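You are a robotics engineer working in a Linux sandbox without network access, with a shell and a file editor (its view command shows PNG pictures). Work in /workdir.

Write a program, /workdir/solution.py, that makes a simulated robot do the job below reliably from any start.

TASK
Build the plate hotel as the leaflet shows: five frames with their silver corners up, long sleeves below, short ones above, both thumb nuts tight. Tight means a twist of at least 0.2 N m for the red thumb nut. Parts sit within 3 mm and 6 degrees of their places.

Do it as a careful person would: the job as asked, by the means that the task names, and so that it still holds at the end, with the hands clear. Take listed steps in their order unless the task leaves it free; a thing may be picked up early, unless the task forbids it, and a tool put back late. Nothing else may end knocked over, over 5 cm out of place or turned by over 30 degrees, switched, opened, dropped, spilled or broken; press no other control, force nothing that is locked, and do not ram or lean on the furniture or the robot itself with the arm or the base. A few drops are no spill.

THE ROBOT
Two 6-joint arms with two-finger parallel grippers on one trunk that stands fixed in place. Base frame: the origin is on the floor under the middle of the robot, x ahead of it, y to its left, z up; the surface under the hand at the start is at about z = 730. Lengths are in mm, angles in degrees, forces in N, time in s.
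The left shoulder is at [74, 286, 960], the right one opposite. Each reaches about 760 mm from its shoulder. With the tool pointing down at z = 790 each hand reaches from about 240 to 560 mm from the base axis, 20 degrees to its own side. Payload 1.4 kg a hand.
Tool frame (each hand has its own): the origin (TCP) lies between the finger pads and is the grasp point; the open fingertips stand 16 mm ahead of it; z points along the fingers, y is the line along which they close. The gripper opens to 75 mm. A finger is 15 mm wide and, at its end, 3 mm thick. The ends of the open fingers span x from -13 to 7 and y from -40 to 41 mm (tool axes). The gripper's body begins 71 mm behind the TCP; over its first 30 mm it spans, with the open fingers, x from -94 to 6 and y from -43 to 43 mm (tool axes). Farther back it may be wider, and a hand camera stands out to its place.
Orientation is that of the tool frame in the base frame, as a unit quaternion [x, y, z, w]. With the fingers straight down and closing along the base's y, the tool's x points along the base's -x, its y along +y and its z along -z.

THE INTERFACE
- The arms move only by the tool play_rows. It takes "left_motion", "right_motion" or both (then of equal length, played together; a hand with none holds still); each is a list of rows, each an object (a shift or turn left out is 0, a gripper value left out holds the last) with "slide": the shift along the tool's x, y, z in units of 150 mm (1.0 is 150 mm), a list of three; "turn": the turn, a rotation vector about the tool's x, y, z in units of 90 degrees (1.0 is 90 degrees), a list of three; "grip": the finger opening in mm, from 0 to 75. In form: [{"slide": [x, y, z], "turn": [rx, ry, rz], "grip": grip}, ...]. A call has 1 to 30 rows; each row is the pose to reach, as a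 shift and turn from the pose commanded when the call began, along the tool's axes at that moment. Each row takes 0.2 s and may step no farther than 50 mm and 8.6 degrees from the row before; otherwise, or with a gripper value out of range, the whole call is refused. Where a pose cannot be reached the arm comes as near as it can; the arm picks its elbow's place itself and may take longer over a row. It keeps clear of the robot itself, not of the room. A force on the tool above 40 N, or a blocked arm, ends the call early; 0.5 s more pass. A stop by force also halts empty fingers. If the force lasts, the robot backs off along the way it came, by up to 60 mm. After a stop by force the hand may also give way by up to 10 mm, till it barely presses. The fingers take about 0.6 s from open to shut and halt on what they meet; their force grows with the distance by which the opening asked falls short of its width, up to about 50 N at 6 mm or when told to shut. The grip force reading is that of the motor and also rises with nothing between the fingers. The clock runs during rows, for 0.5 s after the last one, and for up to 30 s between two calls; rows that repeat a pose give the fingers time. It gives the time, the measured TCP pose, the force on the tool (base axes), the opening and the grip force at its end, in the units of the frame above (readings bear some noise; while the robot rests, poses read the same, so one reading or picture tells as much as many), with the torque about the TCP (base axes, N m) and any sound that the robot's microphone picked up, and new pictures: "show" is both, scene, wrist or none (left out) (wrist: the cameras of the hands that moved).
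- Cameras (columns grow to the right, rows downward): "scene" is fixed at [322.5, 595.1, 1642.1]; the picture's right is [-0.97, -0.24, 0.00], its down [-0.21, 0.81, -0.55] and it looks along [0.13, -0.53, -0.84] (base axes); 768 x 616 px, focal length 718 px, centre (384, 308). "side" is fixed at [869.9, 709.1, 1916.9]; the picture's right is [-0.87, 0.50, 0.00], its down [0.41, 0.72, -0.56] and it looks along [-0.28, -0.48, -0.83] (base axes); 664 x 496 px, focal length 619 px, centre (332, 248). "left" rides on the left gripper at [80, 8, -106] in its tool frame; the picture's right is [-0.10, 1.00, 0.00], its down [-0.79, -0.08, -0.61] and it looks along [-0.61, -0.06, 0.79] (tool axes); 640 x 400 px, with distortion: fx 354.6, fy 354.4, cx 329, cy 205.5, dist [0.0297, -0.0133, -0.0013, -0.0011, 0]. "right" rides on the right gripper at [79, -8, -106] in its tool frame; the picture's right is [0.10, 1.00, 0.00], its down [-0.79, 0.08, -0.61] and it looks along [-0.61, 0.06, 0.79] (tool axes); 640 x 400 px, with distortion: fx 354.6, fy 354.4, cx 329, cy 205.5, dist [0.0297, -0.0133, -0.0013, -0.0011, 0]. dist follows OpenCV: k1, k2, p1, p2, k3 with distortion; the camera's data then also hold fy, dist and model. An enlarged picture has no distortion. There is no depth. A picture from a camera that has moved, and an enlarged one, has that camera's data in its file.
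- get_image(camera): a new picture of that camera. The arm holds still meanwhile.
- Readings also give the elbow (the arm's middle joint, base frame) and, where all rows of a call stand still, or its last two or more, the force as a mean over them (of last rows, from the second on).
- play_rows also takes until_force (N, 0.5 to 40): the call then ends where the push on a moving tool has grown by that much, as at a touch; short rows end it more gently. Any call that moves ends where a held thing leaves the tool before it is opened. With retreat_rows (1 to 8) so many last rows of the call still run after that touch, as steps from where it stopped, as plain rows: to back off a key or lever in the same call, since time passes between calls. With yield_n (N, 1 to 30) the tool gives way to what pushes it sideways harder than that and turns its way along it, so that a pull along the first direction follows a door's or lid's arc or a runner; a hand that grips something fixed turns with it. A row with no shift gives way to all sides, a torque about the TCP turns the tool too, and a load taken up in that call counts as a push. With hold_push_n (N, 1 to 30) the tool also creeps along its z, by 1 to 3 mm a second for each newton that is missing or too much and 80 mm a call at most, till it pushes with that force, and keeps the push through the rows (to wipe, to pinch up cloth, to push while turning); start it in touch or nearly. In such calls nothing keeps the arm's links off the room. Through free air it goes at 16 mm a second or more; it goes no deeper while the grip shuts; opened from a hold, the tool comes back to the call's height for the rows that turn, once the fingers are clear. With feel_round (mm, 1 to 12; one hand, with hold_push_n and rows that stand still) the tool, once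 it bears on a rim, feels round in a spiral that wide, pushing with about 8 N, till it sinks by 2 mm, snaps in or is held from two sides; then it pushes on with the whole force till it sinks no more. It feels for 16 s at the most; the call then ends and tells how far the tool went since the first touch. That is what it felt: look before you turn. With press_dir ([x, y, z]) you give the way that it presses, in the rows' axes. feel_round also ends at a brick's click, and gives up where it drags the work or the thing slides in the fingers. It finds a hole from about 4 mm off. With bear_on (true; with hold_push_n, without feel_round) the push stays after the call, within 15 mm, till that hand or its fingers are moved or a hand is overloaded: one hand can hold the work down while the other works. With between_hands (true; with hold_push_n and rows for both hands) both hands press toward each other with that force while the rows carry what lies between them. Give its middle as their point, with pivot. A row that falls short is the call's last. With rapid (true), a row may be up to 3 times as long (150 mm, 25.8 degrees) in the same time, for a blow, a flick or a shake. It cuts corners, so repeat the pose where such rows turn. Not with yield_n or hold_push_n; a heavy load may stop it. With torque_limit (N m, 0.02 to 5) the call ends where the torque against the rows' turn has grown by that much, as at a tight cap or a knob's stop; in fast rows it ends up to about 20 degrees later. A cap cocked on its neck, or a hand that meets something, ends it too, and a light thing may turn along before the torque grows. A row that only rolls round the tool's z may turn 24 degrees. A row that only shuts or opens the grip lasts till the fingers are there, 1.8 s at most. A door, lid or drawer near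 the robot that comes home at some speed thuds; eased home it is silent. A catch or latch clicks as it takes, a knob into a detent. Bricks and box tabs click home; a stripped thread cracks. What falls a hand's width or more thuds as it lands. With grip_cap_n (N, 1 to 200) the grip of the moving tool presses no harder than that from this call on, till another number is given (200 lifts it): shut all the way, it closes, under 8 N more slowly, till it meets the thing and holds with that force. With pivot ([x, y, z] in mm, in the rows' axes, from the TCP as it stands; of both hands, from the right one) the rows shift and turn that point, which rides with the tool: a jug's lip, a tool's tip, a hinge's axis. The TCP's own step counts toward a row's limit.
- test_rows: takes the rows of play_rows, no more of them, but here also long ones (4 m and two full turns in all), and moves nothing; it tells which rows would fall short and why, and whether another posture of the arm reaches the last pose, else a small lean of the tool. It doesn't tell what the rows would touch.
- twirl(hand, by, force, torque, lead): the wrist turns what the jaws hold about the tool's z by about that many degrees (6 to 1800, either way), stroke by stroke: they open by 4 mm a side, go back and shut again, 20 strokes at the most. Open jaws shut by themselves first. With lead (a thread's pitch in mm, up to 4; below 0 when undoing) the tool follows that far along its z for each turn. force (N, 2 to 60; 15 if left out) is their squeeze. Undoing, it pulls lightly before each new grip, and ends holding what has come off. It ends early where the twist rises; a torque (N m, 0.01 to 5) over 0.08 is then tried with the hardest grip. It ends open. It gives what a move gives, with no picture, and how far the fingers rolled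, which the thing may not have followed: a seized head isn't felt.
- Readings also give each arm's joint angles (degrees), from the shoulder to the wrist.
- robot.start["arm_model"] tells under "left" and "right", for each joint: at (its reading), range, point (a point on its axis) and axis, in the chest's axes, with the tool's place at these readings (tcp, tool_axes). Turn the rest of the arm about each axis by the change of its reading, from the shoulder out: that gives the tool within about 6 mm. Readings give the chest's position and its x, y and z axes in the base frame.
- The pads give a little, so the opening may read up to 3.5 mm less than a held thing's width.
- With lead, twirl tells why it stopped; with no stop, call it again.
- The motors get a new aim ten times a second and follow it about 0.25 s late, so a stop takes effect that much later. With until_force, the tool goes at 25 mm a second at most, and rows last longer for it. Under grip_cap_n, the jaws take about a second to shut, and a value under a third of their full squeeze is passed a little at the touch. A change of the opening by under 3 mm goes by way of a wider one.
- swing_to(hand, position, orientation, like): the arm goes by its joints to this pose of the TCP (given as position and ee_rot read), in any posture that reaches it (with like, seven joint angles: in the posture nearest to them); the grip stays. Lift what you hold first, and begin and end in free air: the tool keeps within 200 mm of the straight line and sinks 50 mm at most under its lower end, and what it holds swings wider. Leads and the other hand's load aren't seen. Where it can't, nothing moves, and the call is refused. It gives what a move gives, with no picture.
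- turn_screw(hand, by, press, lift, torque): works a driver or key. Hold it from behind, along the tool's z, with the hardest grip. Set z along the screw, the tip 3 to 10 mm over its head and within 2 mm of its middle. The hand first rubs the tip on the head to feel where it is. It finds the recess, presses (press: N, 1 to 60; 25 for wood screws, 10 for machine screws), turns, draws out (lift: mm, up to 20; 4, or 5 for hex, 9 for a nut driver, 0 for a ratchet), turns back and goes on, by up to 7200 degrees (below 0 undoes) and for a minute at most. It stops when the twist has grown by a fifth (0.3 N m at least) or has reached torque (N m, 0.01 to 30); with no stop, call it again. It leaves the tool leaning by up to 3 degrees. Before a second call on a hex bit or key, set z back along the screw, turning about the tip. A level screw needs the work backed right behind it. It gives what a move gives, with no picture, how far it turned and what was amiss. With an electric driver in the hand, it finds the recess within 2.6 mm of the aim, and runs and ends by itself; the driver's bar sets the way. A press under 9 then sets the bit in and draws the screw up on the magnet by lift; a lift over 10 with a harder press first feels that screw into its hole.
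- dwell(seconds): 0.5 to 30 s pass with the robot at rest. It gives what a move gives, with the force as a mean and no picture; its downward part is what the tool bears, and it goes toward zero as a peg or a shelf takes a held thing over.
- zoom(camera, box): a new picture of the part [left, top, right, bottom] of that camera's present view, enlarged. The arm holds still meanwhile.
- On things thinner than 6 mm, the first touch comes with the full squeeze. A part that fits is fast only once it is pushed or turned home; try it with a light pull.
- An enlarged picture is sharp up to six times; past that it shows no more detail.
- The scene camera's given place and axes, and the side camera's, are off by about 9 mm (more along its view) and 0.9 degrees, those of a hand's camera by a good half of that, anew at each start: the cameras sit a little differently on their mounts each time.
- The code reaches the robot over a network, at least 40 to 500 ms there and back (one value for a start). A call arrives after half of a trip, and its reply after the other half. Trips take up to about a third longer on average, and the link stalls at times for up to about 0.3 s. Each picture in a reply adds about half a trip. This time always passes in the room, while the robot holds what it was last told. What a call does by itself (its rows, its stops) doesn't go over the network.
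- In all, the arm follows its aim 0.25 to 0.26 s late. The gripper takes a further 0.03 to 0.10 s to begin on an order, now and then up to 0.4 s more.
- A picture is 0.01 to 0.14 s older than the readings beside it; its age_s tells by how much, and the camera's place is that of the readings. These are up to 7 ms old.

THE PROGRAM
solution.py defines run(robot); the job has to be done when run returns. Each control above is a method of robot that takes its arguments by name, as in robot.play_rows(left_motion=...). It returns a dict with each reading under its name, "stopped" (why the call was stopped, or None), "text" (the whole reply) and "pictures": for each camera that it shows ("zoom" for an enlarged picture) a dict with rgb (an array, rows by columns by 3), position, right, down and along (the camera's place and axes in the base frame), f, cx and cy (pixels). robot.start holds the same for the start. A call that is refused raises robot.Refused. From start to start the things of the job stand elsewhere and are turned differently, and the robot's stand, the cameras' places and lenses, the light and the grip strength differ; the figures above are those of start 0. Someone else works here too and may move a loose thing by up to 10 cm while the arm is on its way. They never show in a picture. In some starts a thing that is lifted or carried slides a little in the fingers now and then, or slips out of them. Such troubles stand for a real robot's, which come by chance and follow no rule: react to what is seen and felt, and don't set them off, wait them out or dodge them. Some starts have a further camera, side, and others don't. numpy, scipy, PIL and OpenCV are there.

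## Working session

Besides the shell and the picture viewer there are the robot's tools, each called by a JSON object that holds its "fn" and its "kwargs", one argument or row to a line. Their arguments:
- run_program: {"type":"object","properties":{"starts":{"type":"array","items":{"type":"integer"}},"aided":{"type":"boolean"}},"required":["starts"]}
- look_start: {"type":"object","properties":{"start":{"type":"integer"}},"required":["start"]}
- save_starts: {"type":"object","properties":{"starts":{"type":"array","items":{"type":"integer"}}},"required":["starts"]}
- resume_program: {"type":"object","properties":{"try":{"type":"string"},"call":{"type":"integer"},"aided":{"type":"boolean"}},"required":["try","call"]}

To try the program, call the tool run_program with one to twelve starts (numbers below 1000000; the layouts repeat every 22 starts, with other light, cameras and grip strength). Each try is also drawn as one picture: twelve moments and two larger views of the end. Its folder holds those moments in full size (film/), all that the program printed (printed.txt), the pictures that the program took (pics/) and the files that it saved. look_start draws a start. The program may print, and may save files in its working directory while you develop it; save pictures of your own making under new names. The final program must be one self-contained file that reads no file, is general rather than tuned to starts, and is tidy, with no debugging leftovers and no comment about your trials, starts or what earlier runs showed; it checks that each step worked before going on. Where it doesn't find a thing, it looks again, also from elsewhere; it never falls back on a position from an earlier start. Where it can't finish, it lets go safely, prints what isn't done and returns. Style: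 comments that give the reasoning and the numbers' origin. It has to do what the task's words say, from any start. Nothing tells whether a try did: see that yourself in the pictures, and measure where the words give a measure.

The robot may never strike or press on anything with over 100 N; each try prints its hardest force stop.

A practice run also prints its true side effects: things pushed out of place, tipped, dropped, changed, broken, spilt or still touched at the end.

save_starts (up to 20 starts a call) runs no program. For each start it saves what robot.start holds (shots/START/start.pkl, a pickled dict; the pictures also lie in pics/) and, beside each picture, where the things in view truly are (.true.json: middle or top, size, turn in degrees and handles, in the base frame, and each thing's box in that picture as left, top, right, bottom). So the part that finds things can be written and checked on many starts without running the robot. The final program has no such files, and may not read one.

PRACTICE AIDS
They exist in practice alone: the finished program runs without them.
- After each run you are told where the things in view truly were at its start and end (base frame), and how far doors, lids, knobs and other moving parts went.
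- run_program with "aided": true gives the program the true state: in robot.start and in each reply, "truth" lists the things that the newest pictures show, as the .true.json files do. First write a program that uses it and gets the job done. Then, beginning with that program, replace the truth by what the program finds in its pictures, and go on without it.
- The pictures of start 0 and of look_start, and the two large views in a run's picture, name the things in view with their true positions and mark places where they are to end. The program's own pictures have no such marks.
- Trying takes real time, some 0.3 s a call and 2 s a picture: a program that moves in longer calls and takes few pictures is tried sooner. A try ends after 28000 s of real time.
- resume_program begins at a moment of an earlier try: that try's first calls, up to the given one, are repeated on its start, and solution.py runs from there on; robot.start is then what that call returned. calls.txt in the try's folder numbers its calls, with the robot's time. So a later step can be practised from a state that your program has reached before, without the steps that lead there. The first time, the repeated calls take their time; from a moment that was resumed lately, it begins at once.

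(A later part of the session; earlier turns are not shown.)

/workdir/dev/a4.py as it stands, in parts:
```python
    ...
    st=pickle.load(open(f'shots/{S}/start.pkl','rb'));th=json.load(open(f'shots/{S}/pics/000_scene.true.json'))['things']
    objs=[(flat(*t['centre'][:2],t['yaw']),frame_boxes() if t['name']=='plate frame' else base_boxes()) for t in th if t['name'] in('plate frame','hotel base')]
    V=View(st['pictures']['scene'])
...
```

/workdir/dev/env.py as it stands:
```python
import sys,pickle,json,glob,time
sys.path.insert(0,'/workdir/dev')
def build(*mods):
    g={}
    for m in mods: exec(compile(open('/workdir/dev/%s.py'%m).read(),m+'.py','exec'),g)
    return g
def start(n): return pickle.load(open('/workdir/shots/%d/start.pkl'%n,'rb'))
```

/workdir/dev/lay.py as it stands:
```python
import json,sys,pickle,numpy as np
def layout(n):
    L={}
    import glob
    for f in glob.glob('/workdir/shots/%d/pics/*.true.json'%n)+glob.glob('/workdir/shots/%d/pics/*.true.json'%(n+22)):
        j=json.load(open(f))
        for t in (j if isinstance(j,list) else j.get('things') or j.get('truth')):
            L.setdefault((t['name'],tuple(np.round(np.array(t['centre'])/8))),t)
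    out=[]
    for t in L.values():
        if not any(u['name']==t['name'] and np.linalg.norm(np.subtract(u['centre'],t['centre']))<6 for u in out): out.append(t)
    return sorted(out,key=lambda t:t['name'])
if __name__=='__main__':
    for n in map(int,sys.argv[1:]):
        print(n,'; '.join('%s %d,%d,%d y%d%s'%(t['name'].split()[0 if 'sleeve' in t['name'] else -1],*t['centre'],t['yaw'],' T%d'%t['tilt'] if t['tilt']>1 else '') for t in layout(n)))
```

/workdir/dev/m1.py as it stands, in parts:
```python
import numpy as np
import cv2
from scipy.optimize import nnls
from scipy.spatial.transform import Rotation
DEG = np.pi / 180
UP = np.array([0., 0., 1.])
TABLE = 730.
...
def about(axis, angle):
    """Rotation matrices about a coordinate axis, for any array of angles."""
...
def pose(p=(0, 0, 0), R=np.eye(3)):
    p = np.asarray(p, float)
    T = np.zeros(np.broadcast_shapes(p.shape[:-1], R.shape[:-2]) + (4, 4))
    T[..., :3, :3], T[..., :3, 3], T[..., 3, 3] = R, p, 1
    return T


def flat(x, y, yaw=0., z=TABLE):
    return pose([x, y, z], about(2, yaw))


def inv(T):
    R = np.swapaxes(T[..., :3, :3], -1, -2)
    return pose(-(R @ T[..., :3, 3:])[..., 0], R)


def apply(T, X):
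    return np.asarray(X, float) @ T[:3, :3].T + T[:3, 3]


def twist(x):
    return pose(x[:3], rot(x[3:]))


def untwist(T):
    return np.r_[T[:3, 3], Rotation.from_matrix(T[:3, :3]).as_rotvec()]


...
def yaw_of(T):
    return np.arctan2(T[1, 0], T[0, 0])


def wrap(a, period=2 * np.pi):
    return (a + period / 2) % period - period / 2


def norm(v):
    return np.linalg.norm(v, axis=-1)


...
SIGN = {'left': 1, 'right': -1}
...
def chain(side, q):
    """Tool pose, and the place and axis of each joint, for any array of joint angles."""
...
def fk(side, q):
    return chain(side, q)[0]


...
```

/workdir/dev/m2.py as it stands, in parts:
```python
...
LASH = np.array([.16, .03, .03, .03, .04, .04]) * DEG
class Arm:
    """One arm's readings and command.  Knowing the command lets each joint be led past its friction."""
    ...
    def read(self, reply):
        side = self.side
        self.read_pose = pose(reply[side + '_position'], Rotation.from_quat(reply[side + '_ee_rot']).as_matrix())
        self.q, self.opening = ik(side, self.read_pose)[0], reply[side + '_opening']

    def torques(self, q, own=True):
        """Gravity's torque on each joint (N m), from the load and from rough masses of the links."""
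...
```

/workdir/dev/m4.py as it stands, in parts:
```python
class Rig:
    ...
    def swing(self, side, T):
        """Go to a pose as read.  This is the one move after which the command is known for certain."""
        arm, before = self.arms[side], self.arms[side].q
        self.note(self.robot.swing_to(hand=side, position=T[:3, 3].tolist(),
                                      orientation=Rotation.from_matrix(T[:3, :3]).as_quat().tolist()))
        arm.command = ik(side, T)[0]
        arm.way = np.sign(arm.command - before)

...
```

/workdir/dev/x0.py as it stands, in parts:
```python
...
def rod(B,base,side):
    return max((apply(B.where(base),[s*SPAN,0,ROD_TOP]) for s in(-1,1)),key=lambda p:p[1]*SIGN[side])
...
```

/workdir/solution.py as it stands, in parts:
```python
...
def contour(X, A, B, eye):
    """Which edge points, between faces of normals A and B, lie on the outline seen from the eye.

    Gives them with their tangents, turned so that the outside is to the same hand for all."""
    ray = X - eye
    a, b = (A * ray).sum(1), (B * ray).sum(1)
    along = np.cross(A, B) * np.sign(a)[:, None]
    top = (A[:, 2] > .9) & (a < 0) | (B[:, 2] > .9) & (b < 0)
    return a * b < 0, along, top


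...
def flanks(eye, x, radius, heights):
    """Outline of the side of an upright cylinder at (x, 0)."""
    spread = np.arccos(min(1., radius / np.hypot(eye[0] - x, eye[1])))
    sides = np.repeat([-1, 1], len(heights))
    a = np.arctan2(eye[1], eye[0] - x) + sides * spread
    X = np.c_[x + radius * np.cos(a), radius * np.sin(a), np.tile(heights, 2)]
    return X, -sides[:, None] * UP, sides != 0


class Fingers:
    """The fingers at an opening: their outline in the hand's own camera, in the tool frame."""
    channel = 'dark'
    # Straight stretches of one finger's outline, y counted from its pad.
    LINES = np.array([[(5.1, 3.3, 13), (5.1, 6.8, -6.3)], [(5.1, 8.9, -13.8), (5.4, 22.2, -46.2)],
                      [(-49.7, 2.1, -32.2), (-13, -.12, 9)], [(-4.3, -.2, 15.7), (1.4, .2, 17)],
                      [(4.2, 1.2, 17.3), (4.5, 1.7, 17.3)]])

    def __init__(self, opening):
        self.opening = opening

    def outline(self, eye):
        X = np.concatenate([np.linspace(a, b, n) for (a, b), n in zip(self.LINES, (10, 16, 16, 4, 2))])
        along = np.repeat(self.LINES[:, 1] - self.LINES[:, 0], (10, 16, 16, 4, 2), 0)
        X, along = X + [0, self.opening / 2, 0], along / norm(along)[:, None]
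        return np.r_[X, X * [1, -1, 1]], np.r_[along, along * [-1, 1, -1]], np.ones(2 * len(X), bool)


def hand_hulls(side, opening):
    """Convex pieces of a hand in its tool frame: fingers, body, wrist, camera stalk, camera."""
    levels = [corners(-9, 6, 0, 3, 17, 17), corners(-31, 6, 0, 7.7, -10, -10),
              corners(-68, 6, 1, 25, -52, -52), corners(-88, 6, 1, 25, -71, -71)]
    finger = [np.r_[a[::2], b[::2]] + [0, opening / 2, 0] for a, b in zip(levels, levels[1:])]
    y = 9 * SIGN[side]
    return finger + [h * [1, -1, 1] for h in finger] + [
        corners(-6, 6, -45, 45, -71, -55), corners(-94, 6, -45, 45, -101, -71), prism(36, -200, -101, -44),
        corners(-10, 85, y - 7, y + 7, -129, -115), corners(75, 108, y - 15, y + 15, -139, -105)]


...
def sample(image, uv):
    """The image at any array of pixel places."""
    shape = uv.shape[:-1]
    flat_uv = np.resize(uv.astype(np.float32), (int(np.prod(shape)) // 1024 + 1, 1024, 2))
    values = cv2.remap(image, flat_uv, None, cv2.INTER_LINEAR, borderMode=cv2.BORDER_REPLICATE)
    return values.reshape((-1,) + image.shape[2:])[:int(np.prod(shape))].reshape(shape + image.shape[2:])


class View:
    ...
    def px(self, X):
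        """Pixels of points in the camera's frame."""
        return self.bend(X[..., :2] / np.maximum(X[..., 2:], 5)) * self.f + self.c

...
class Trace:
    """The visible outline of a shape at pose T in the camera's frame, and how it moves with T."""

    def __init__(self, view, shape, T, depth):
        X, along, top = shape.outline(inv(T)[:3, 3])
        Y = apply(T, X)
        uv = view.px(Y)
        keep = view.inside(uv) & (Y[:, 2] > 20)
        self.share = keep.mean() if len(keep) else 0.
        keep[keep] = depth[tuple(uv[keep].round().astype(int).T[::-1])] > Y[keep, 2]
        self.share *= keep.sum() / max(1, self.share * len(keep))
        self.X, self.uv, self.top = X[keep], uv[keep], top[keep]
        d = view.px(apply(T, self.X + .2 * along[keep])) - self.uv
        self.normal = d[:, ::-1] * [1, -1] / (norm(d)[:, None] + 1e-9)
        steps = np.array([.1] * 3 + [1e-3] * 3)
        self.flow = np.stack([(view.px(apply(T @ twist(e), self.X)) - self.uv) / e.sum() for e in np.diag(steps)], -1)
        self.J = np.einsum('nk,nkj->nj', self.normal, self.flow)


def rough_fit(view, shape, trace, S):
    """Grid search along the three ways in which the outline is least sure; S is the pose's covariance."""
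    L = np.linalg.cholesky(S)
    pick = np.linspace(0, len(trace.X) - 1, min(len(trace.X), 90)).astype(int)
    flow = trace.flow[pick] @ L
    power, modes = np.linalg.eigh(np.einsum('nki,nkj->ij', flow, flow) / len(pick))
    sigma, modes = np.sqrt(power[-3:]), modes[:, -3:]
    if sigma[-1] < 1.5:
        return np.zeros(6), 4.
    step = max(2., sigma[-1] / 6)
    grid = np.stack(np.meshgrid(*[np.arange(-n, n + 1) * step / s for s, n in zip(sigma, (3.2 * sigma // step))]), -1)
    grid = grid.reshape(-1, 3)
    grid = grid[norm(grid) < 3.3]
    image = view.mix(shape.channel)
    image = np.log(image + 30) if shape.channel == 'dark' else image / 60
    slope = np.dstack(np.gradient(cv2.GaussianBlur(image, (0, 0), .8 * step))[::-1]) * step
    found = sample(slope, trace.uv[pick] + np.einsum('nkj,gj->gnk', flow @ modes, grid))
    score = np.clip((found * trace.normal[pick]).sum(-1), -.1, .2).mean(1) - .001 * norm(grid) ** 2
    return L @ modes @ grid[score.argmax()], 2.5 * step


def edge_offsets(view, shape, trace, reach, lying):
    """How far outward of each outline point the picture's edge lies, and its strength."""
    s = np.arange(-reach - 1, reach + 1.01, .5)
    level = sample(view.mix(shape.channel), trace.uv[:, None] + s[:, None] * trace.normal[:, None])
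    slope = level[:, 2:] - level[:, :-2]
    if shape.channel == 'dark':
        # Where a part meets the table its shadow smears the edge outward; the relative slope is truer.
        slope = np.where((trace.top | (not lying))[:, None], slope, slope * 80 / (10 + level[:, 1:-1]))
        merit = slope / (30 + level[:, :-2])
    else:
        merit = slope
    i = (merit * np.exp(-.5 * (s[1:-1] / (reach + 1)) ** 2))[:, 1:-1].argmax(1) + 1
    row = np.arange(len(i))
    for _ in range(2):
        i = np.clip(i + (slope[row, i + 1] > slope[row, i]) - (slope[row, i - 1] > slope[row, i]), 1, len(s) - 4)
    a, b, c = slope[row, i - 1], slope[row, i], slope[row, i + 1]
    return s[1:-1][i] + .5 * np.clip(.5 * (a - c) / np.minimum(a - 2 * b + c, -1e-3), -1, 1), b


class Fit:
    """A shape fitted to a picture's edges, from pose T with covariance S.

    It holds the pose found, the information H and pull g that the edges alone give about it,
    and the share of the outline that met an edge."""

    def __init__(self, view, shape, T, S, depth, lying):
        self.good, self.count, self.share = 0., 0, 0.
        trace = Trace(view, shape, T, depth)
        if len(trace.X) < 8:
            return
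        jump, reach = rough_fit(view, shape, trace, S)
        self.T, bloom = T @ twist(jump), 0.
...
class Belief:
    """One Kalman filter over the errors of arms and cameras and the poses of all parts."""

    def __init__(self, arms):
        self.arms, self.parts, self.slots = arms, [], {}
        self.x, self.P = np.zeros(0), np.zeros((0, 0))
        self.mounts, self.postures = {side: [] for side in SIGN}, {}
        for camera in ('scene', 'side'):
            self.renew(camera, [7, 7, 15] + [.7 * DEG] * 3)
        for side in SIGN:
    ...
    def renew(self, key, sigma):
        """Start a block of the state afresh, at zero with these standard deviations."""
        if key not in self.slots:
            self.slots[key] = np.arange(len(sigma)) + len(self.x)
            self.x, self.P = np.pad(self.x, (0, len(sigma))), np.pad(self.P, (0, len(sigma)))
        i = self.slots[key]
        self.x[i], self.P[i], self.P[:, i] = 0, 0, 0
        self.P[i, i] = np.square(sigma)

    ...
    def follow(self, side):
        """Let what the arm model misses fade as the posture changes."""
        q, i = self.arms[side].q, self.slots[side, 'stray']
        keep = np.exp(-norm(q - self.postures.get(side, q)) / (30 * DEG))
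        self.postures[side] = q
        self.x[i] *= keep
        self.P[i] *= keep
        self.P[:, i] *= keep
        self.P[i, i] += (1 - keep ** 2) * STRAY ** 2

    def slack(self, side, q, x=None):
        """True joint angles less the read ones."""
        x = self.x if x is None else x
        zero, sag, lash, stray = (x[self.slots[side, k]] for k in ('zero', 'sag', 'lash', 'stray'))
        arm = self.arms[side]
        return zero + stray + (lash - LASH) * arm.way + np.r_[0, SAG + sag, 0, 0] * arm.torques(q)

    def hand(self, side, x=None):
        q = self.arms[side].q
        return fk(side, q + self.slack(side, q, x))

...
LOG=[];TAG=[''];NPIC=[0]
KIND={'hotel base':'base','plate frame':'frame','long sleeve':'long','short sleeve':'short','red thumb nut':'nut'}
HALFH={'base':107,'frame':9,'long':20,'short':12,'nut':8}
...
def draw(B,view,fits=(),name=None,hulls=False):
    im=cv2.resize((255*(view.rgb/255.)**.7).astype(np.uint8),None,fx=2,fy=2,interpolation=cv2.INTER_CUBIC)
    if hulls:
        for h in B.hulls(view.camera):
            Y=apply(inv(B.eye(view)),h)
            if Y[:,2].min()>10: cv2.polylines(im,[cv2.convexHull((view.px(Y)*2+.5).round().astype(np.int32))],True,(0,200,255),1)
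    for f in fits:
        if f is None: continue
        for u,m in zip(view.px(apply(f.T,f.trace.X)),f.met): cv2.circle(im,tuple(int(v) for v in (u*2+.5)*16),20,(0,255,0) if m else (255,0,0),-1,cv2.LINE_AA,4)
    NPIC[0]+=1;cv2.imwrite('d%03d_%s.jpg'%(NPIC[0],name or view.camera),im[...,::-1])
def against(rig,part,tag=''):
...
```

```bash
cd /workdir/dev; cp m3.py old_m3.py; cp m4.py old_m4.py; cat > m3.py <<'E'


# ---------------------------------------------------------------- shapes

def corners(x0, x1, y0, y1, z0, z1):
    return np.array([(x, y, z) for x in (x0, x1) for y in (y0, y1) for z in (z0, z1)], float)


def prism(radius, z0, z1, x=0.):
    a = np.arange(12) * np.pi / 6
    return np.array([(x + radius * np.cos(b), radius * np.sin(b), z) for b in a for z in (z0, z1)])


def box_distance(X, box):
    return norm(np.maximum(np.maximum(box[..., 0] - X, X - box[..., 1]), 0))


def contour(X, A, B, eye):
    """Which edge points, between faces of normals A and B, lie on the outline seen from the eye.

    Gives them with their tangents, turned so that the outside is to the same hand for all."""
    ray = X - eye
    a, b = (A * ray).sum(1), (B * ray).sum(1)
    along = np.cross(A, B) * np.sign(a)[:, None]
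    top = (A[:, 2] > .9) & (a < 0) | (B[:, 2] > .9) & (b < 0)
    return a * b < 0, along, top


def flanks(eye, x, radius, heights):
    """Outline of the side of an upright cylinder at (x, 0)."""
    spread = np.arccos(min(1., radius / np.hypot(eye[0] - x, eye[1])))
    sides = np.repeat([-1, 1], len(heights))
    a = np.arctan2(eye[1], eye[0] - x) + sides * spread
    X = np.c_[x + radius * np.cos(a), radius * np.sin(a), np.tile(heights, 2)]
    return X, -sides[:, None] * UP, sides != 0


class Slab:
    """A part made of boxes.  The `trim` boxes are of steel: they hide outline but have none."""

    def __init__(self, colour, boxes, trim, margin):
        self.colour, self.height = colour, boxes[0][5]
        self.boxes = np.sort(np.reshape(boxes + trim, (-1, 3, 2)), 2).astype(float)
        self.bounds = np.stack([self.boxes[..., 0].min(0), self.boxes[..., 1].max(0)], -1)
        self.hulls = [corners(*b) for b in boxes + trim]
        self.trim = np.arange(len(self.boxes)) >= len(boxes)
        edges = []
        for box in self.boxes[~self.trim]:
            for k in np.flatnonzero(np.ptp(box, axis=1) >= 15):
                i, j = (k + 1) % 3, (k + 2) % 3
                for t in np.linspace(box[k, 0] + margin, box[k, 1] - margin, int(np.ptp(box[k]) / 4)):
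                    for a, b in np.ndindex(2, 2):
                        e = np.zeros((3, 3))
                        e[0, [k, i, j]], e[1, i], e[2, j] = (t, box[i, a], box[j, b]), 2 * a - 1, 2 * b - 1
                        edges.append(e)
        self.edges = np.transpose(edges, (1, 0, 2))

    def distance(self, X):
        return box_distance(X[..., None, :], self.boxes).min(-1)

    def struck(self, eye, X):
        t = (self.boxes - eye[:, None]) / (X - eye + 1e-9)[:, None, :, None]
        return t.min(3).max(2) < t.max(3).min(2)

    def outline(self, eye):
        seen, along, top = contour(*self.edges, eye)
        X, along, top = self.edges[0][seen], along[seen], top[seen]
        out = np.cross(along, X - eye)
        out /= norm(out)[:, None]
        free = ~(self.struck(eye, X + .3 * out) | self.struck(eye, X + 2 * out)
                 | self.struck(eye, X - 1.5 * out) & self.trim).any(1)
        return X[free], along[free], top[free]


class Barrel:
    """A turned part that stands on its origin, as tiers of (radius, foot, top), the widest first."""

    def __init__(self, colour, *tiers):
        self.colour, self.tiers, (self.radius, _, self.height) = colour, tiers, tiers[0]
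        self.hulls = [prism(*tier) for tier in tiers]
        self.bounds = np.array([[-self.radius, self.radius]] * 2 + [[0, self.height]])

    def distance(self, X):
        return np.hypot(np.maximum(norm(X[..., :2]) - self.radius, 0), box_distance(X[..., 2:], self.bounds[2:]))

    def outline(self, eye):
        ring, pieces = about(2, np.arange(36) * 10 * DEG)[:, :, 0], []
        for tier in self.tiers:
            radius, foot, top = tier
            X = np.r_[ring * radius + foot * UP, ring * radius + top * UP]
            seen, *rim = contour(X, np.r_[ring, ring], np.repeat([-UP, UP], 36, 0), eye)
            sides = flanks(eye, 0, radius, np.arange(foot + 2, top - 1, 2.))
            piece = [np.r_[a[seen], b] for a, b in zip([X] + rim, sides)]
            for other in set(self.tiers) - {tier}:
                ray = piece[0] - eye
                nearest = -(ray[:, :2] @ eye[:2]) / (ray[:, :2] ** 2).sum(1)
                t = np.clip(nearest, *np.sort((np.array(other[1:])[:, None] - eye[2]) / ray[:, 2], 0))
                piece = [a[norm(eye[:2] + t[:, None] * ray[:, :2]) > other[0] + .3] for a in piece]
            pieces.append(piece)
        return [np.concatenate(a) for a in zip(*pieces)]


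class Rod:
    """The bare length of one of the base's rods."""

    def __init__(self, x, foot):
        self.x, self.heights = x, np.arange(ROD_TOP - 3, foot + 1, -1.)

    def outline(self, eye):
        return flanks(eye, self.x, ROD_RADIUS, self.heights)


class Fingers:
    """The fingers at an opening: their outline in the hand's own camera, in the tool frame."""
    colour = 'dark'
    # Straight stretches of one finger's outline, y counted from its pad.
    LINES = np.array([[(5.1, 3.3, 13), (5.1, 6.8, -6.3)], [(5.1, 8.9, -13.8), (5.4, 22.2, -46.2)],
                      [(-49.7, 2.1, -32.2), (-13, -.12, 9)], [(-4.3, -.2, 15.7), (1.4, .2, 17)],
                      [(4.2, 1.2, 17.3), (4.5, 1.7, 17.3)]])

    def __init__(self, opening):
        self.opening = opening

    def outline(self, eye):
        X = np.concatenate([np.linspace(a, b, n) for (a, b), n in zip(self.LINES, (10, 16, 16, 4, 2))])
        along = np.repeat(self.LINES[:, 1] - self.LINES[:, 0], (10, 16, 16, 4, 2), 0)
        X, along = X + [0, self.opening / 2, 0], along / norm(along)[:, None]
        return np.r_[X, X * [1, -1, 1]], np.r_[along, along * [-1, 1, -1]], np.ones(2 * len(X), bool)


def hand_hulls(side, opening):
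    """Convex pieces of a hand in its tool frame: fingers, body, wrist, camera stalk, camera."""
    levels = [corners(-9, 6, 0, 3, 17, 17), corners(-31, 6, 0, 7.7, -10, -10),
              corners(-68, 6, 1, 25, -52, -52), corners(-88, 6, 1, 25, -71, -71)]
    finger = [np.r_[a[::2], b[::2]] + [0, opening / 2, 0] for a, b in zip(levels, levels[1:])]
    y = 9 * SIGN[side]
    return finger + [h * [1, -1, 1] for h in finger] + [
        corners(-6, 6, -45, 45, -71, -55), corners(-94, 6, -45, 45, -101, -71), prism(36, -200, -101, -44),
        corners(-10, 85, y - 7, y + 7, -129, -115), corners(75, 108, y - 15, y + 15, -139, -105)]


# Sizes of the kit in mm, as measured in close pictures.  The rods and a frame's holes are SPAN
# to either side of the middle.  The white peg plate is fixed to the table and no part of the job.
SPAN, ROD_RADIUS, ROD_TOP = 84., 4., 214.
BOTH = (-1, 1)
SHAPES = {
    'base': Slab('dark', [(-102, 102, -52, 52, 0, 14)],
                 [(s * SPAN - 4, s * SPAN + 4, -4, 4, 14, ROD_TOP) for s in BOTH], 8),
    'frame': Slab('dark', [b for s in BOTH for b in ((-68, 68, 31 * s, 47 * s, 6, 12), (52 * s, 68 * s, -47, 47, 6, 12),
                                                     (68 * s, 99 * s, -15.5, 15.5, 0, 12))],
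                  [b for s in BOTH for u in BOTH for b in ((54 * s, 68 * s, 44 * u, 47 * u, 12, 18),
                                                           (65 * s, 68 * s, 33 * u, 47 * u, 12, 18))], 3.5),
    'plate': Slab('white', [(-99, 99, -44, 44, 5.8, 6)],
                  [(x - 3, x + 3, 23 * s, 29 * s, 6, 16) for x in (-81, -27, 27, 81) for s in BOTH], 8),
    'long': Barrel('blue', (9., 0., 40.)), 'short': Barrel('yellow', (9., 0., 24.)),
    'nut': Barrel('red', (13.6, 5., 16.), (8.25, 0., 5.))}
# The robot's own trunk, a table-like plate behind the work.
TRUNK = np.array([[-100., 175.], [-430., 430.], [810., 895.]])


# ---------------------------------------------------------------- pictures

# Mixes of red, green and blue in which a part of the named colour is darker than all around it.
MIXES = {'dark': (1 / 3, 1 / 3, 1 / 3), 'white': (-.6, -.6, -.6), 'blue': (1, 0, -1), 'yellow': (-.5, -.5, 1),
         'red': (-1, 1, 0), 'steel': np.eye(3)}


def sample(image, uv):
    """The image at any array of pixel places."""
    shape = uv.shape[:-1]
    rows = np.resize(uv.astype(np.float32), (int(np.prod(shape)) // 1024 + 1, 1024, 2))
    values = cv2.remap(image, rows, None, cv2.INTER_LINEAR, borderMode=cv2.BORDER_REPLICATE)
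    return values.reshape((-1,) + image.shape[2:])[:int(np.prod(shape))].reshape(shape + image.shape[2:])


class View:
    def __init__(self, camera, picture):
        self.camera, self.rgb, self.dist = camera, picture['rgb'], picture.get('dist')
        self.f = np.array([picture['f'], picture.get('fy', picture['f'])])
        self.c = np.array([picture['cx'], picture['cy']]) - .5
        self.size = np.array(self.rgb.shape[1::-1])
        axes = np.array([picture['right'], picture['down'], picture['along']]).T
        self.given = pose(picture['position'], Rotation.from_matrix(axes).as_matrix())
        self.mixes = {}

    def mix(self, colour):
        if colour not in self.mixes:
            self.mixes[colour] = cv2.GaussianBlur(np.float32(self.rgb) @ np.float32(MIXES[colour]), (0, 0), .7)
        return self.mixes[colour]

    def bend(self, u):
        if self.dist is None:
            return u
        k1, k2, p1, p2, _ = self.dist
        x, y = u[..., 0], u[..., 1]
        r = np.minimum(x * x + y * y, 2)
        g = 1 + k1 * r + k2 * r * r
        return np.stack([x * g + 2 * p1 * x * y + p2 * (r + 2 * x * x),
                         y * g + p1 * (r + 2 * y * y) + 2 * p2 * x * y], -1)

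    def px(self, X):
        """Pixels of points in the camera's frame."""
        return self.bend(X[..., :2] / np.maximum(X[..., 2:], 5)) * self.f + self.c

    def ray(self, uv):
        u = (np.asarray(uv, float) - self.c) / self.f
        return np.append(2 * u - self.bend(u), 1)

    def inside(self, uv, border=4):
        return ((uv > border) & (uv < self.size - border)).all(-1)

    def grain(self, T):
        """How many pixels an edge of a part at T is unsure by: half a pixel of blur, 0.08 mm of shape."""
        return .5 + .08 * self.f[0] / norm(T[:3, 3])

    def depths(self, hulls):
        """Rough depth picture of convex pieces given in the camera's frame, each grown by two pixels."""
        depth = np.full(self.rgb.shape[:2], np.inf, np.float32)
        for hull in sorted((h for h in hulls if h[:, 2].mean() > 20), key=lambda h: -h[:, 2].mean()):
            outline = cv2.convexHull(np.clip(self.px(hull), -3e4, 3e4).round().astype(np.int32))
            cv2.fillConvexPoly(depth, outline, float(hull[:, 2].min()))
        return cv2.erode(depth, np.ones((5, 5), np.uint8))


class Trace:
    """The visible outline of a shape at pose T in the camera's frame, and how it moves with T."""

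    def __init__(self, view, shape, T, depth):
        X, along, top = shape.outline(inv(T)[:3, 3])
        Y = apply(T, X)
        uv = view.px(Y)
        keep = view.inside(uv) & (Y[:, 2] > 20)
        keep[keep] = depth[tuple(uv[keep].round().astype(int).T[::-1])] > Y[keep, 2]
        self.share, self.X, self.uv, self.top = keep.sum() / max(1, len(keep)), X[keep], uv[keep], top[keep]
        d = view.px(apply(T, self.X + .2 * along[keep])) - self.uv
        self.normal = d[:, ::-1] * [1, -1] / (norm(d)[:, None] + 1e-9)
        steps = np.diag([.1] * 3 + [1e-3] * 3)
        self.flow = np.stack([(view.px(apply(T @ twist(e), self.X)) - self.uv) / e.sum() for e in steps], -1)
        self.J = np.einsum('nk,nkj->nj', self.normal, self.flow)


def rough_fit(view, shape, trace, S):
    """Grid search along the three ways in which the outline is least sure; S is the pose's covariance."""
    L = np.linalg.cholesky(S)
    pick = np.linspace(0, len(trace.X) - 1, min(len(trace.X), 90)).astype(int)
    flow = trace.flow[pick] @ L
    power, modes = np.linalg.eigh(np.einsum('nki,nkj->ij', flow, flow) / len(pick))
    sigma, modes = np.sqrt(power[-3:]), modes[:, -3:]
    if sigma[-1] < 1.5:
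        return np.zeros(6), 4.
    step = max(2., sigma[-1] / 6)
    axes = [np.arange(-n, n + 1) * step / s for s, n in zip(sigma, 3.2 * sigma // step)]
    grid = np.stack(np.meshgrid(*axes), -1).reshape(-1, 3)
    grid = grid[norm(grid) < 3.3]
    image = view.mix(shape.colour)
    image = np.log(image + 30) if shape.colour == 'dark' else image / 60
    slope = np.dstack(np.gradient(cv2.GaussianBlur(image, (0, 0), .8 * step))[::-1]) * step
    found = sample(slope, trace.uv[pick] + np.einsum('nkj,gj->gnk', flow @ modes, grid))
    score = np.clip((found * trace.normal[pick]).sum(-1), -.1, .2).mean(1) - .001 * norm(grid) ** 2
    return L @ modes @ grid[score.argmax()], 2.5 * step


def edge_offsets(view, shape, trace, reach, shaded):
    """How far outward of each outline point the picture's edge lies, and its strength."""
    s = np.arange(-reach - 1, reach + 1.01, .5)
    level = sample(view.mix(shape.colour), trace.uv[:, None] + s[:, None] * trace.normal[:, None])
    merit = slope = level[:, 2:] - level[:, :-2]
    if shape.colour == 'dark':
        # Where a part meets the table its shadow smears the edge outward; the relative slope is truer.
        slope = np.where(shaded[:, None], slope * 80 / (10 + level[:, 1:-1]), slope)
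        merit = slope / (30 + level[:, :-2])
    i = (merit * np.exp(-.5 * (s[1:-1] / (reach + 1)) ** 2))[:, 1:-1].argmax(1) + 1
    row = np.arange(len(i))
    for _ in range(2):
        i = np.clip(i + (slope[row, i + 1] > slope[row, i]) - (slope[row, i - 1] > slope[row, i]), 1, len(s) - 4)
    a, b, c = slope[row, i - 1], slope[row, i], slope[row, i + 1]
    return s[1:-1][i] + .5 * np.clip(.5 * (a - c) / np.minimum(a - 2 * b + c, -1e-3), -1, 1), b


class Fit:
    """A shape fitted to a picture's edges, from pose T with covariance S.

    It holds the pose found, the information H and pull g that the edges alone give about it,
    the share of the outline that is in sight, and how much of that met an edge (good)."""

    def __init__(self, view, shape, T, S, depth, resting):
        trace = Trace(view, shape, T, depth)
        self.good, self.share = 0., trace.share
        if len(trace.X) < 12:
            return
        jump, reach = rough_fit(view, shape, trace, S)
        self.T, bloom, grain = T @ twist(jump), 0., view.grain(T)
        # The last unknown is by how many pixels blur and glare shift all edges outward.
        prior = np.diag([0.] * 6 + [1 / .3 ** 2])
        prior[:6, :6] = np.linalg.inv(S)
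        for reach in np.geomspace(reach, 2.5 * grain + 1, 5):
            trace = Trace(view, shape, self.T, depth)
            if len(trace.X) < 12:
                return
            shaded = ~trace.top & resting
            offset, strength = edge_offsets(view, shape, trace, reach, shaded)
            J, step = np.c_[trace.J, np.ones(len(offset))], np.zeros(7)
            trust = (strength > 4) * np.where(shaded, .15, 1) / grain ** 2
            away = np.r_[untwist(inv(T) @ self.T), bloom]
            for width in (.4, .25, .18):
                miss = offset - bloom - J @ step
                w = trust / (1 + (miss / (reach * width)) ** 2)
                H = J.T @ (w[:, None] * J)
                step = np.linalg.solve(H + prior, J.T @ (w * (offset - bloom)) - prior @ away)
            miss = offset - bloom - J @ step
            self.T, bloom = self.T @ twist(step[:6]), bloom + step[6]
        # Neighbouring edge points err alike, so four count as one.
        self.H = (H[:6, :6] - np.outer(H[6, :6], H[6, :6]) / (H[6, 6] + prior[6, 6])) / 4
        self.g = J[:, :6].T @ (w * miss) / 4
        met = (strength > 4) & (abs(miss) < 1.6 * grain)
        self.met, self.trace = met, trace  # DEV
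        if met.sum() >= 12:
            # Black before black shows no edge, and so speaks neither for nor against the fit.
            inner, outer = (sample(view.mix(shape.colour), trace.uv + k * (1.5 + 2 * grain) * trace.normal) for k in BOTH)
            mute = np.maximum(inner, outer) < .65 * np.median(inner[met]) + .35 * np.median(outer[met])
            self.good = met.sum() / (len(met) - .75 * (mute & ~met).sum() * (shape.colour == 'dark'))


class RodFit:
    """The like for a rod.  Steel may be lighter or darker than what lies behind it, so the rod is
    found as the straight line along which short pieces show two sharp edges, its width apart."""

    def __init__(self, view, shape, T, S, depth, resting):
        trace = Trace(view, shape, T, depth)
        self.good, self.share, self.T = 0., trace.share, T
        if len(trace.X) < 12:
            return
        side = np.sign(trace.normal @ trace.normal[0])
        J, z = trace.J * side[:, None], trace.X[:, 2]
        reach = 3.5 * np.sqrt(np.einsum('ni,ij,nj->n', J, S, J).max()) + 2
        s = np.arange(-reach, reach, .25)
        level = sample(view.mix('steel'), trace.uv[:, None] + s[:, None] * (trace.normal * side[:, None])[:, None])
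        slope, piece = np.gradient(level, .25, axis=1), (ROD_TOP - 3 - z) // 8
        pieces = [[(piece == k) & (side == u) for u in BOTH] for k in np.unique(piece)]
        pieces = [p for p in pieces if min(map(np.sum, p)) >= 4]
        if not pieces:
            return
        edges = np.sqrt([[norm(slope[m].mean(0)) for m in p] for p in pieces])
        rows = np.array([J[a | b].mean(0) for a, b in pieces])
        # The line may slant only as far as the rod's lean is in doubt.
        slant = 3 * np.sqrt((rows[-1] - rows[0]) @ S @ (rows[-1] - rows[0])) + .01
        t = np.array([z[a | b].mean() for a, b in pieces])
        t = (t - t.mean()) / max(np.ptp(t), 1)
        lines = s[:, None, None] + np.linspace(-slant, slant, 21)[:, None] * t
        met = np.array([[np.interp(lines[..., k], s, e, 0, 0) for e in pair] for k, pair in enumerate(edges)])
        score = np.minimum(met, 5).mean((0, 1)) + .2 * met.mean((0, 1)) - .4 * (s[:, None] / reach) ** 2
        i, j = np.unravel_index(score.argmax(), score.shape)
        rival = score[abs(s - s[i]) > 3 * view.grain(T) + 1].max(initial=0)
        self.good = (met[..., i, j].min(1) > 1.5).mean() * (score[i, j] > 1.12 * rival)
        w = 1 / view.grain(T) ** 2 * min(1, 4 / len(rows))
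        self.H, self.g = w * rows.T @ rows, w * rows.T @ lines[i, j]
        trace.uv = trace.uv + np.interp(-z, -np.array([z[a | b].mean() for a, b in pieces]), lines[i, j])[:, None] * trace.normal * side[:, None]; self.trace, self.met, self.rod = trace, np.ones(len(z), bool), (score[i, j], rival, lines[i, j])  # DEV


# ---------------------------------------------------------------- what is where

class Part:
    """A thing on the table.  Its pose is `rest` with the filter's twist, relative to its holder:
    a hand's side, the base that it is stacked on, or None for the room."""

    def __init__(self, kind):
        self.kind, self.shape, self.votes = kind, SHAPES.get(kind), 1
        self.rest, self.holder = np.eye(4), None


def adjoint(T):
    """Turns a twist in the frame T into one in the outer frame."""
    R = T[:3, :3]
    return np.block([[R, np.cross(T[:3, 3], R.T).T], [0 * R, R]])


# No fit is trusted beyond FLOOR.  STRAY is what the arm model misses at a joint, SAG how far a link bends per N m.
FLOOR = np.array([.12] * 3 + [.06 * DEG] * 3)
STRAY = np.array([.08, .08, .1, .12, .12, .12]) * DEG
SAG = np.array([0, 0, .5]) * DEG


class Belief:
    """One Kalman filter over the errors of arms and cameras and the poses of all parts."""

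    def __init__(self, arms):
        self.arms, self.parts, self.slots = arms, [], {}
        self.x, self.P = np.zeros(0), np.zeros((0, 0))
        self.mounts, self.postures = {}, {}
        # The cameras' errors are those that the robot's description names.
        for camera in ('scene', 'side'):
            self.renew(camera, [7, 7, 15] + [.7 * DEG] * 3)
        for side in SIGN:
            self.renew(side, [3.5, 3.5, 7] + [.5 * DEG] * 3)
            self.renew((side, 'zero'), [1.5 * DEG] * 6)
            self.renew((side, 'sag'), [.15 * DEG, .25 * DEG, .4 * DEG])
            self.renew((side, 'lash'), [.04 * DEG] * 6)
            self.renew((side, 'stray'), STRAY)

    def renew(self, key, sigma):
        """Start a block of the state afresh, at zero with these standard deviations."""
        if key not in self.slots:
            self.slots[key] = np.arange(len(sigma)) + len(self.x)
            self.x, self.P = np.pad(self.x, (0, len(sigma))), np.pad(self.P, (0, len(sigma)))
        i = self.slots[key]
        self.x[i], self.P[i], self.P[:, i] = 0, 0, 0
        self.P[i, i] = np.square(sigma)

    def doubt(self, part, across, up=0., yaw=0., tilt=0.):
        """Covariance in the part's own axes of a pose that is unsure by so many mm and degrees."""
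        R = np.kron(np.eye(2), self.where(part)[:3, :3])
        return R.T @ np.diag(np.square([across, across, up, tilt * DEG, tilt * DEG, yaw * DEG])) @ R

    def loosen(self, part, *doubt):
        self.P[np.ix_(self.slots[part], self.slots[part])] += self.doubt(part, *doubt)

    def put(self, part, T, doubt, holder=None):
        part.rest, part.holder = inv(self.where(holder)) @ T, holder
        self.renew(part, np.zeros(6))
        self.loosen(part, *doubt)
        if part not in self.parts:
            self.parts.append(part)

    def loose(self, *kinds):
        return [p for p in self.parts if p.holder is None and p.kind in kinds]

    def fade(self, side):
        """Let what the arm model misses fade as the posture changes."""
        q, i = self.arms[side].q, self.slots[side, 'stray']
        keep = np.exp(-norm(q - self.postures.get(side, q)) / (30 * DEG))
        self.postures[side] = q
        self.x[i] *= keep
        self.P[i] *= keep
        self.P[:, i] *= keep
        self.P[i, i] += (1 - keep ** 2) * STRAY ** 2

    def slack(self, side, q):
        """True joint angles less the read ones."""
        zero, sag, lash, stray = (self.x[self.slots[side, k]] for k in ('zero', 'sag', 'lash', 'stray'))
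        arm = self.arms[side]
        return zero + stray + (lash - LASH) * arm.way + np.r_[0, SAG + sag, 0, 0] * arm.torques(q)

    def joints(self, side):
        return self.arms[side].q + self.slack(side, self.arms[side].q)

    def where(self, thing):
        """True pose of a part, of a hand (given by its side) or of the camera that took a view."""
        if thing is None:
            return np.eye(4)
        if thing in SIGN:
            return fk(thing, self.joints(thing))
        if isinstance(thing, View):
            given = self.where(thing.camera) @ self.mounts[thing.camera] if thing.camera in SIGN else thing.given
            return given @ twist(self.x[self.slots[thing.camera]])
        own = twist(self.x[self.slots[thing]]) if thing in self.slots else np.eye(4)
        return self.where(thing.holder) @ thing.rest @ own

    def sway(self, thing):
        """How that pose moves with the state, as twists in the room."""
        J = np.zeros((6, len(self.x)))
        if thing in SIGN:
            arm = self.arms[thing]
            places, axes = chain(thing, self.joints(thing))[1:]
            screws = np.c_[np.cross(places, axes), axes].T
            J[:, self.slots[thing, 'zero']] = J[:, self.slots[thing, 'stray']] = screws
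            J[:, self.slots[thing, 'lash']] = screws * arm.way
            J[:, self.slots[thing, 'sag']] = (screws * arm.torques(arm.q))[:, 1:4]
        elif isinstance(thing, View):
            J = self.sway(thing.camera if thing.camera in SIGN else None)
            J[:, self.slots[thing.camera]] = adjoint(self.where(thing))
        elif thing is not None:
            J = self.sway(thing.holder)
            if thing in self.slots:
                J[:, self.slots[thing]] = adjoint(self.where(thing))
        return J

    def relation(self, view, part):
        """A part's pose in a view's camera, and how it moves with the state."""
        T = self.where(part)
        return inv(self.where(view)) @ T, adjoint(inv(T)) @ (self.sway(part) - self.sway(view))

    def depths(self, view, parts):
        """Depth picture of these parts and of the robot."""
        hulls = [apply(T, h) for p in parts for T in [self.where(p)] for h in p.shape.hulls]
        hulls.append(corners(*TRUNK.ravel()))
        for side, arm in self.arms.items():
            T, joints, axes = chain(side, self.joints(side))
            hulls += [apply(T, h) for h in hand_hulls(side, arm.opening)[:8 if side == view.camera else None]]
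            if side != view.camera:
                joints[5] -= 70 * axes[4]
                hulls += [np.concatenate([p + corners(*[-36, 36] * 3) for p in joints[i:i + 2]]) for i in range(1, 5)]
        back = inv(self.where(view))
        return view.depths([apply(back, h) for h in hulls])

    def measure(self, view, part, shape, depth, least, search=None):
        """Fit a shape at a part's pose; a good fit updates the state.  Gives the fit.

        `search` is the pose's covariance to search with, where that isn't the filter's."""
        for side in {view.camera, part.holder} & set(SIGN):
            self.fade(side)
        T, J = self.relation(view, part)
        floor = (FLOOR * (6 if part.kind == 'plate' else 1)) ** 2
        S = (J @ self.P @ J.T if search is None else search) + np.diag(floor)
        fit = (RodFit if isinstance(shape, Rod) else Fit)(view, shape, T, S, depth, part.holder not in SIGN)
        fit.taken = fit.good >= least
        FITS.append((part, fit))  # DEV
        if fit.taken:
            damp = np.linalg.inv(np.eye(6) + fit.H * floor)
            H, g, prior = damp @ fit.H, damp @ fit.g, self.x
            for _ in range(2):
                T, J = self.relation(view, part)
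                gain = self.P @ J.T @ np.linalg.inv(np.eye(6) + H @ J @ self.P @ J.T)
                self.x = prior + gain @ (g - H @ (untwist(inv(fit.T) @ T) - J @ (self.x - prior)))
            self.P = self.P - gain @ (H @ J @ self.P)
            self.P = (self.P + self.P.T) / 2
        return fit

    def see(self, view, part, least=.6, search=None):
        return self.measure(view, part, part.shape, self.depths(view, set(self.parts) - {part}), least, search)

    def see_rod(self, view, base, end, foot):
        """Measure the rod at one end of the base, as far as it stands bare above `foot`."""
        return self.measure(view, base, Rod(end * SPAN, foot), self.depths(view, set(self.parts) - {base}), .5)

    def see_fingers(self, view):
        """The fingers' shape is known, so their outline tells where the camera sits on the hand."""
        fingers = Part('fingers')
        fingers.holder = view.camera
        return self.measure(view, fingers, Fingers(self.arms[view.camera].opening), view.depths([]), .6)
E
cat > m5.py <<'E'


# ---------------------------------------------------------------- finding things

CELL = 4.
GROUND = np.stack(np.meshgrid(np.arange(170, 920, CELL), np.arange(-640, 600, CELL), [TABLE + 8], indexing='ij'), -1)[:, :, 0]
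YAWS = np.arange(24) * np.pi / 24


@lru_cache(None)
def stencils(kind):
    """A flat part from above at each yaw: weights that sum to 1 on it, and to -1 on a rim around it."""
    shape, steps = SHAPES[kind], np.arange(-34, 35) * CELL
    X = np.stack(np.meshgrid(steps, steps, [shape.height], indexing='ij'), -1)[:, :, 0]
    gaps = [shape.distance(X @ about(2, yaw)) for yaw in YAWS]
    return [np.float32((d == 0) / (d == 0).sum() - rim / rim.sum()) for d in gaps for rim in [(d > 3) & (d < 18)]]


def flat_guesses(view, eye, hidden, kind):
    """Poses at which the picture, laid onto the table, looks like a flat part of this kind."""
    X = apply(inv(eye), GROUND)
    uv = view.px(X)
    known = view.inside(uv) & (X[..., 2] > 50) & (sample(np.float32(hidden), uv) == 0)
    if known.sum() < 500:
        return []
    level = sample(view.mix('dark'), uv)
    level = np.uint8(np.where(known, level, np.percentile(level[known], 60)))
    if kind == 'plate':
        # The plate is about a tenth lighter than the table; black parts must not count for more.
        like = np.clip((level / (cv2.medianBlur(level, 61) + 1.) - 1) / .16, -.5, .5)
    else:
        table = cv2.blur(cv2.dilate(cv2.medianBlur(level, 7), np.ones((35, 35), np.uint8)), (35, 35))
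        like = np.clip((.75 - level / (table + 1.)) / .25, 0, 1) - .5
    scores = np.array([cv2.filter2D(np.float32(like * known), -1, s) for s in stencils(kind)])
    best = scores.max(0)
    peaks = np.argwhere((best > (.4 if kind == 'plate' else .55)) & (best == cv2.dilate(best, np.ones((15, 15)))))
    return [flat(*GROUND[i, j, :2], YAWS[scores[:, i, j].argmax()])
            for i, j in sorted(peaks, key=lambda p: -best[tuple(p)])[:6]]


def blobs(view, colour):
    """Convex outlines of the patches of a colour; the picture's median counts as white."""
    rgb = view.mix('steel') + 10
    r, g, b = np.log(rgb / np.median(rgb[::4, ::4], (0, 1))).transpose(2, 0, 1)
    mask = {'blue': (b - r > .5) & (b - g > .2), 'yellow': (g - b > .4) & (r - g < .5) & (r - g > .05),
            'red': (r - g > .55) & (g - b < .4)}[colour]
    patches = cv2.findContours(np.uint8(mask), cv2.RETR_EXTERNAL, cv2.CHAIN_APPROX_NONE)[0]
    return [np.float32(cv2.convexHull(p)[:, 0]) for p in patches if cv2.contourArea(p) > 25]


def barrel_guesses(view, eye, hidden, kind, floor):
    """Poses, standing or lying, that explain the patches of a small part's colour."""
    shape, found = SHAPES[kind], []
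    turns = np.r_[[np.eye(3)], about(2, np.arange(12) * np.pi / 12) @ about(1, np.pi / 2)]
    for blob in blobs(view, shape.colour):
        moments = cv2.moments(blob)
        middle = np.array([moments['m10'], moments['m01']]) / moments['m00']
        ray, options = eye[:3, :3] @ view.ray(middle), []
        if ray[2] > -.2 or hidden[int(middle[1]), int(middle[0])] or not view.inside(blob, 2).all():
            continue
        for R in turns:
            rise = shape.height / 2 if R[2, 2] > .5 else shape.radius
            at = lambda z: eye[:3, 3] + ray * (z + rise - eye[2, 3]) / ray[2]
            T = pose(at(floor(at(TABLE + 3))) - shape.height / 2 * R[:, 2], R)
            drawn = cv2.convexHull(np.float32(view.px(apply(inv(eye) @ T, np.concatenate(shape.hulls)))))
            common = cv2.intersectConvexConvex(drawn, blob)[0]
            # Most parts stand, so standing wins a near tie.
            options.append((common / (cv2.contourArea(drawn) + moments['m00'] - common) + .03 * R[2, 2], T))
        overlap, T = max(options, key=lambda o: o[0])
        if overlap > .6:
            found.append(T)
    return found


KIT = {'base': 1, 'frame': 5, 'long': 4, 'short': 4, 'nut': 2}


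class World(Belief):
    """The belief, kept in step with what pictures show: parts turn up, move and vanish."""

    def middle(self, part):
        return apply(self.where(part), [0, 0, part.shape.height / 2])

    def room(self):
        """The peg plate's place, by which the table and all around it are known; None till it is found."""
        plates = self.loose('plate')
        return flat(*self.where(plates[0])[:2, 3], wrap(yaw_of(self.where(plates[0])) + np.pi / 2, np.pi)) if plates else None

    def on_table(self, p, margin=0.):
        """The table as measured from the peg plate, less the corner in which the leaflet stands."""
        x, y, _ = np.moveaxis(apply(inv(self.room()), p), -1, 0)
        return (x > margin - 125) & (abs(y) < 490 - margin) & (x < np.where(y > -130 - margin, 335, 500) - margin)

    def floor(self, p):
        """Height of what lies under a point: the table, or the top of a flat thing."""
        return max([TABLE] + [TABLE + part.shape.height for part in self.loose('plate', 'base')
                              if (abs(apply(inv(self.where(part)), p)[:2]) < part.shape.bounds[:2, 1]).all()])

    def survey(self, view):
        """Measure all parts in a view, and look for new ones.  Gives the parts that it showed."""
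        eye, seen = self.where(view), []
        # Large near parts go first: they set the camera's pose right for the small ones.
        for part in sorted(self.parts, key=lambda p: (p.shape.colour != 'dark', norm(self.middle(p) - eye[:3, 3]))):
            if part.holder is None or part.holder in SIGN:
                fit = self.see(view, part)
                if fit.taken:
                    seen.append(part)
                    part.votes = min(part.votes + 1, 2)
                elif fit.share > .6 and seen and part.holder is None:
                    part.votes -= 1
        for kind in ('plate', *KIT):
            if kind not in ('plate', 'base') or not any(p in seen or p.votes == 2 for p in self.loose(kind)):
                seen += self.discover(view, kind, seen)
        self.parts = [p for p in self.parts if p.votes > 0]
        return seen

    def discover(self, view, kind, seen):
        """Add the parts of a kind that a view shows besides those seen; each replaces what was thought to be there."""
        eye, found = self.where(view), []
        known = [p for p in self.parts if p.kind != 'plate' and (p in seen or p.holder is not None)]
        hidden = np.isfinite(self.depths(view, [p for p in known if p.shape.colour == SHAPES[kind].colour]))
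        small = isinstance(SHAPES[kind], Barrel)
        for T in barrel_guesses(view, eye, hidden, kind, self.floor) if small else flat_guesses(view, eye, hidden, kind):
            if self.room() is not None and not self.on_table(T[:3, 3], -10):
                continue
            part, parts = Part(kind), self.parts
            size = 20 if small else 70
            self.parts = [p for p in parts if p in known or p in found or p.kind == 'plate' != kind or p.kind == 'base' != kind
                          or not (p.kind == kind and kind in ('plate', 'base') or norm(self.middle(p) - T[:3, 3]) < size and
                                  isinstance(p.shape, Barrel) == small)]
            self.put(part, T, (40, 1.5 if small else .1, 10, 1.5 if small else .05))
            fit = self.see(view, part, .72, self.doubt(part, 4, 1, 4, 1))
            if fit.taken:
                found.append(part)
                if kind in ('plate', 'base'):
                    break
            else:
                self.parts = parts
        return found
E
sed -i 's/^import numpy as np/from functools import lru_cache\n\nimport cv2\nimport numpy as np/; /^from scipy.optimize import nnls/d' m1.py; python3 - <<'E'
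s=open('/workdir/dev/m1.py').read()
s=s.replace("import numpy as np\nimport cv2\n","import numpy as np\n")
open('/workdir/dev/m1.py','w').write(s)
E
head -8 m1.py
cat > dbg.py <<'E'

import pickle
np.set_printoptions(precision=2,suppress=True,linewidth=200)
LOG=[];TAG=[''];NPIC=[0];FITS=[]
KIND={'hotel base':'base','plate frame':'frame','long sleeve':'long','short sleeve':'short','red thumb nut':'nut'}
HALFH={'base':107,'frame':9,'long':20,'short':12,'nut':8,'plate':3}
def draw(B,view,name=None,hulls=False,save=True):
    im=cv2.resize((255*(view.rgb/255.)**.7).astype(np.uint8),None,fx=2,fy=2,interpolation=cv2.INTER_CUBIC)
    if hulls: im[cv2.resize(np.uint8(np.isfinite(B.depths(view,[]))),None,fx=2,fy=2)>0,0]=200
    for p,f in FITS:
        if not hasattr(f,'trace'): continue
        uv=f.trace.uv if hasattr(f,'rod') else view.px(apply(f.T,f.trace.X))
        for u,m in zip(uv,f.met): cv2.circle(im,tuple(int(v) for v in (u*2+.5)*16),16,((0,255,0) if f.taken else (255,160,0)) if m else (255,0,0),-1,cv2.LINE_AA,4)
        cv2.putText(im,'%s %.2f/%.2f'%(p.kind[:2],f.good,f.share),tuple(int(v) for v in uv.mean(0)*2+[12,-12]),0,.5,(255,0,255),1,cv2.LINE_AA)
    FITS.clear()
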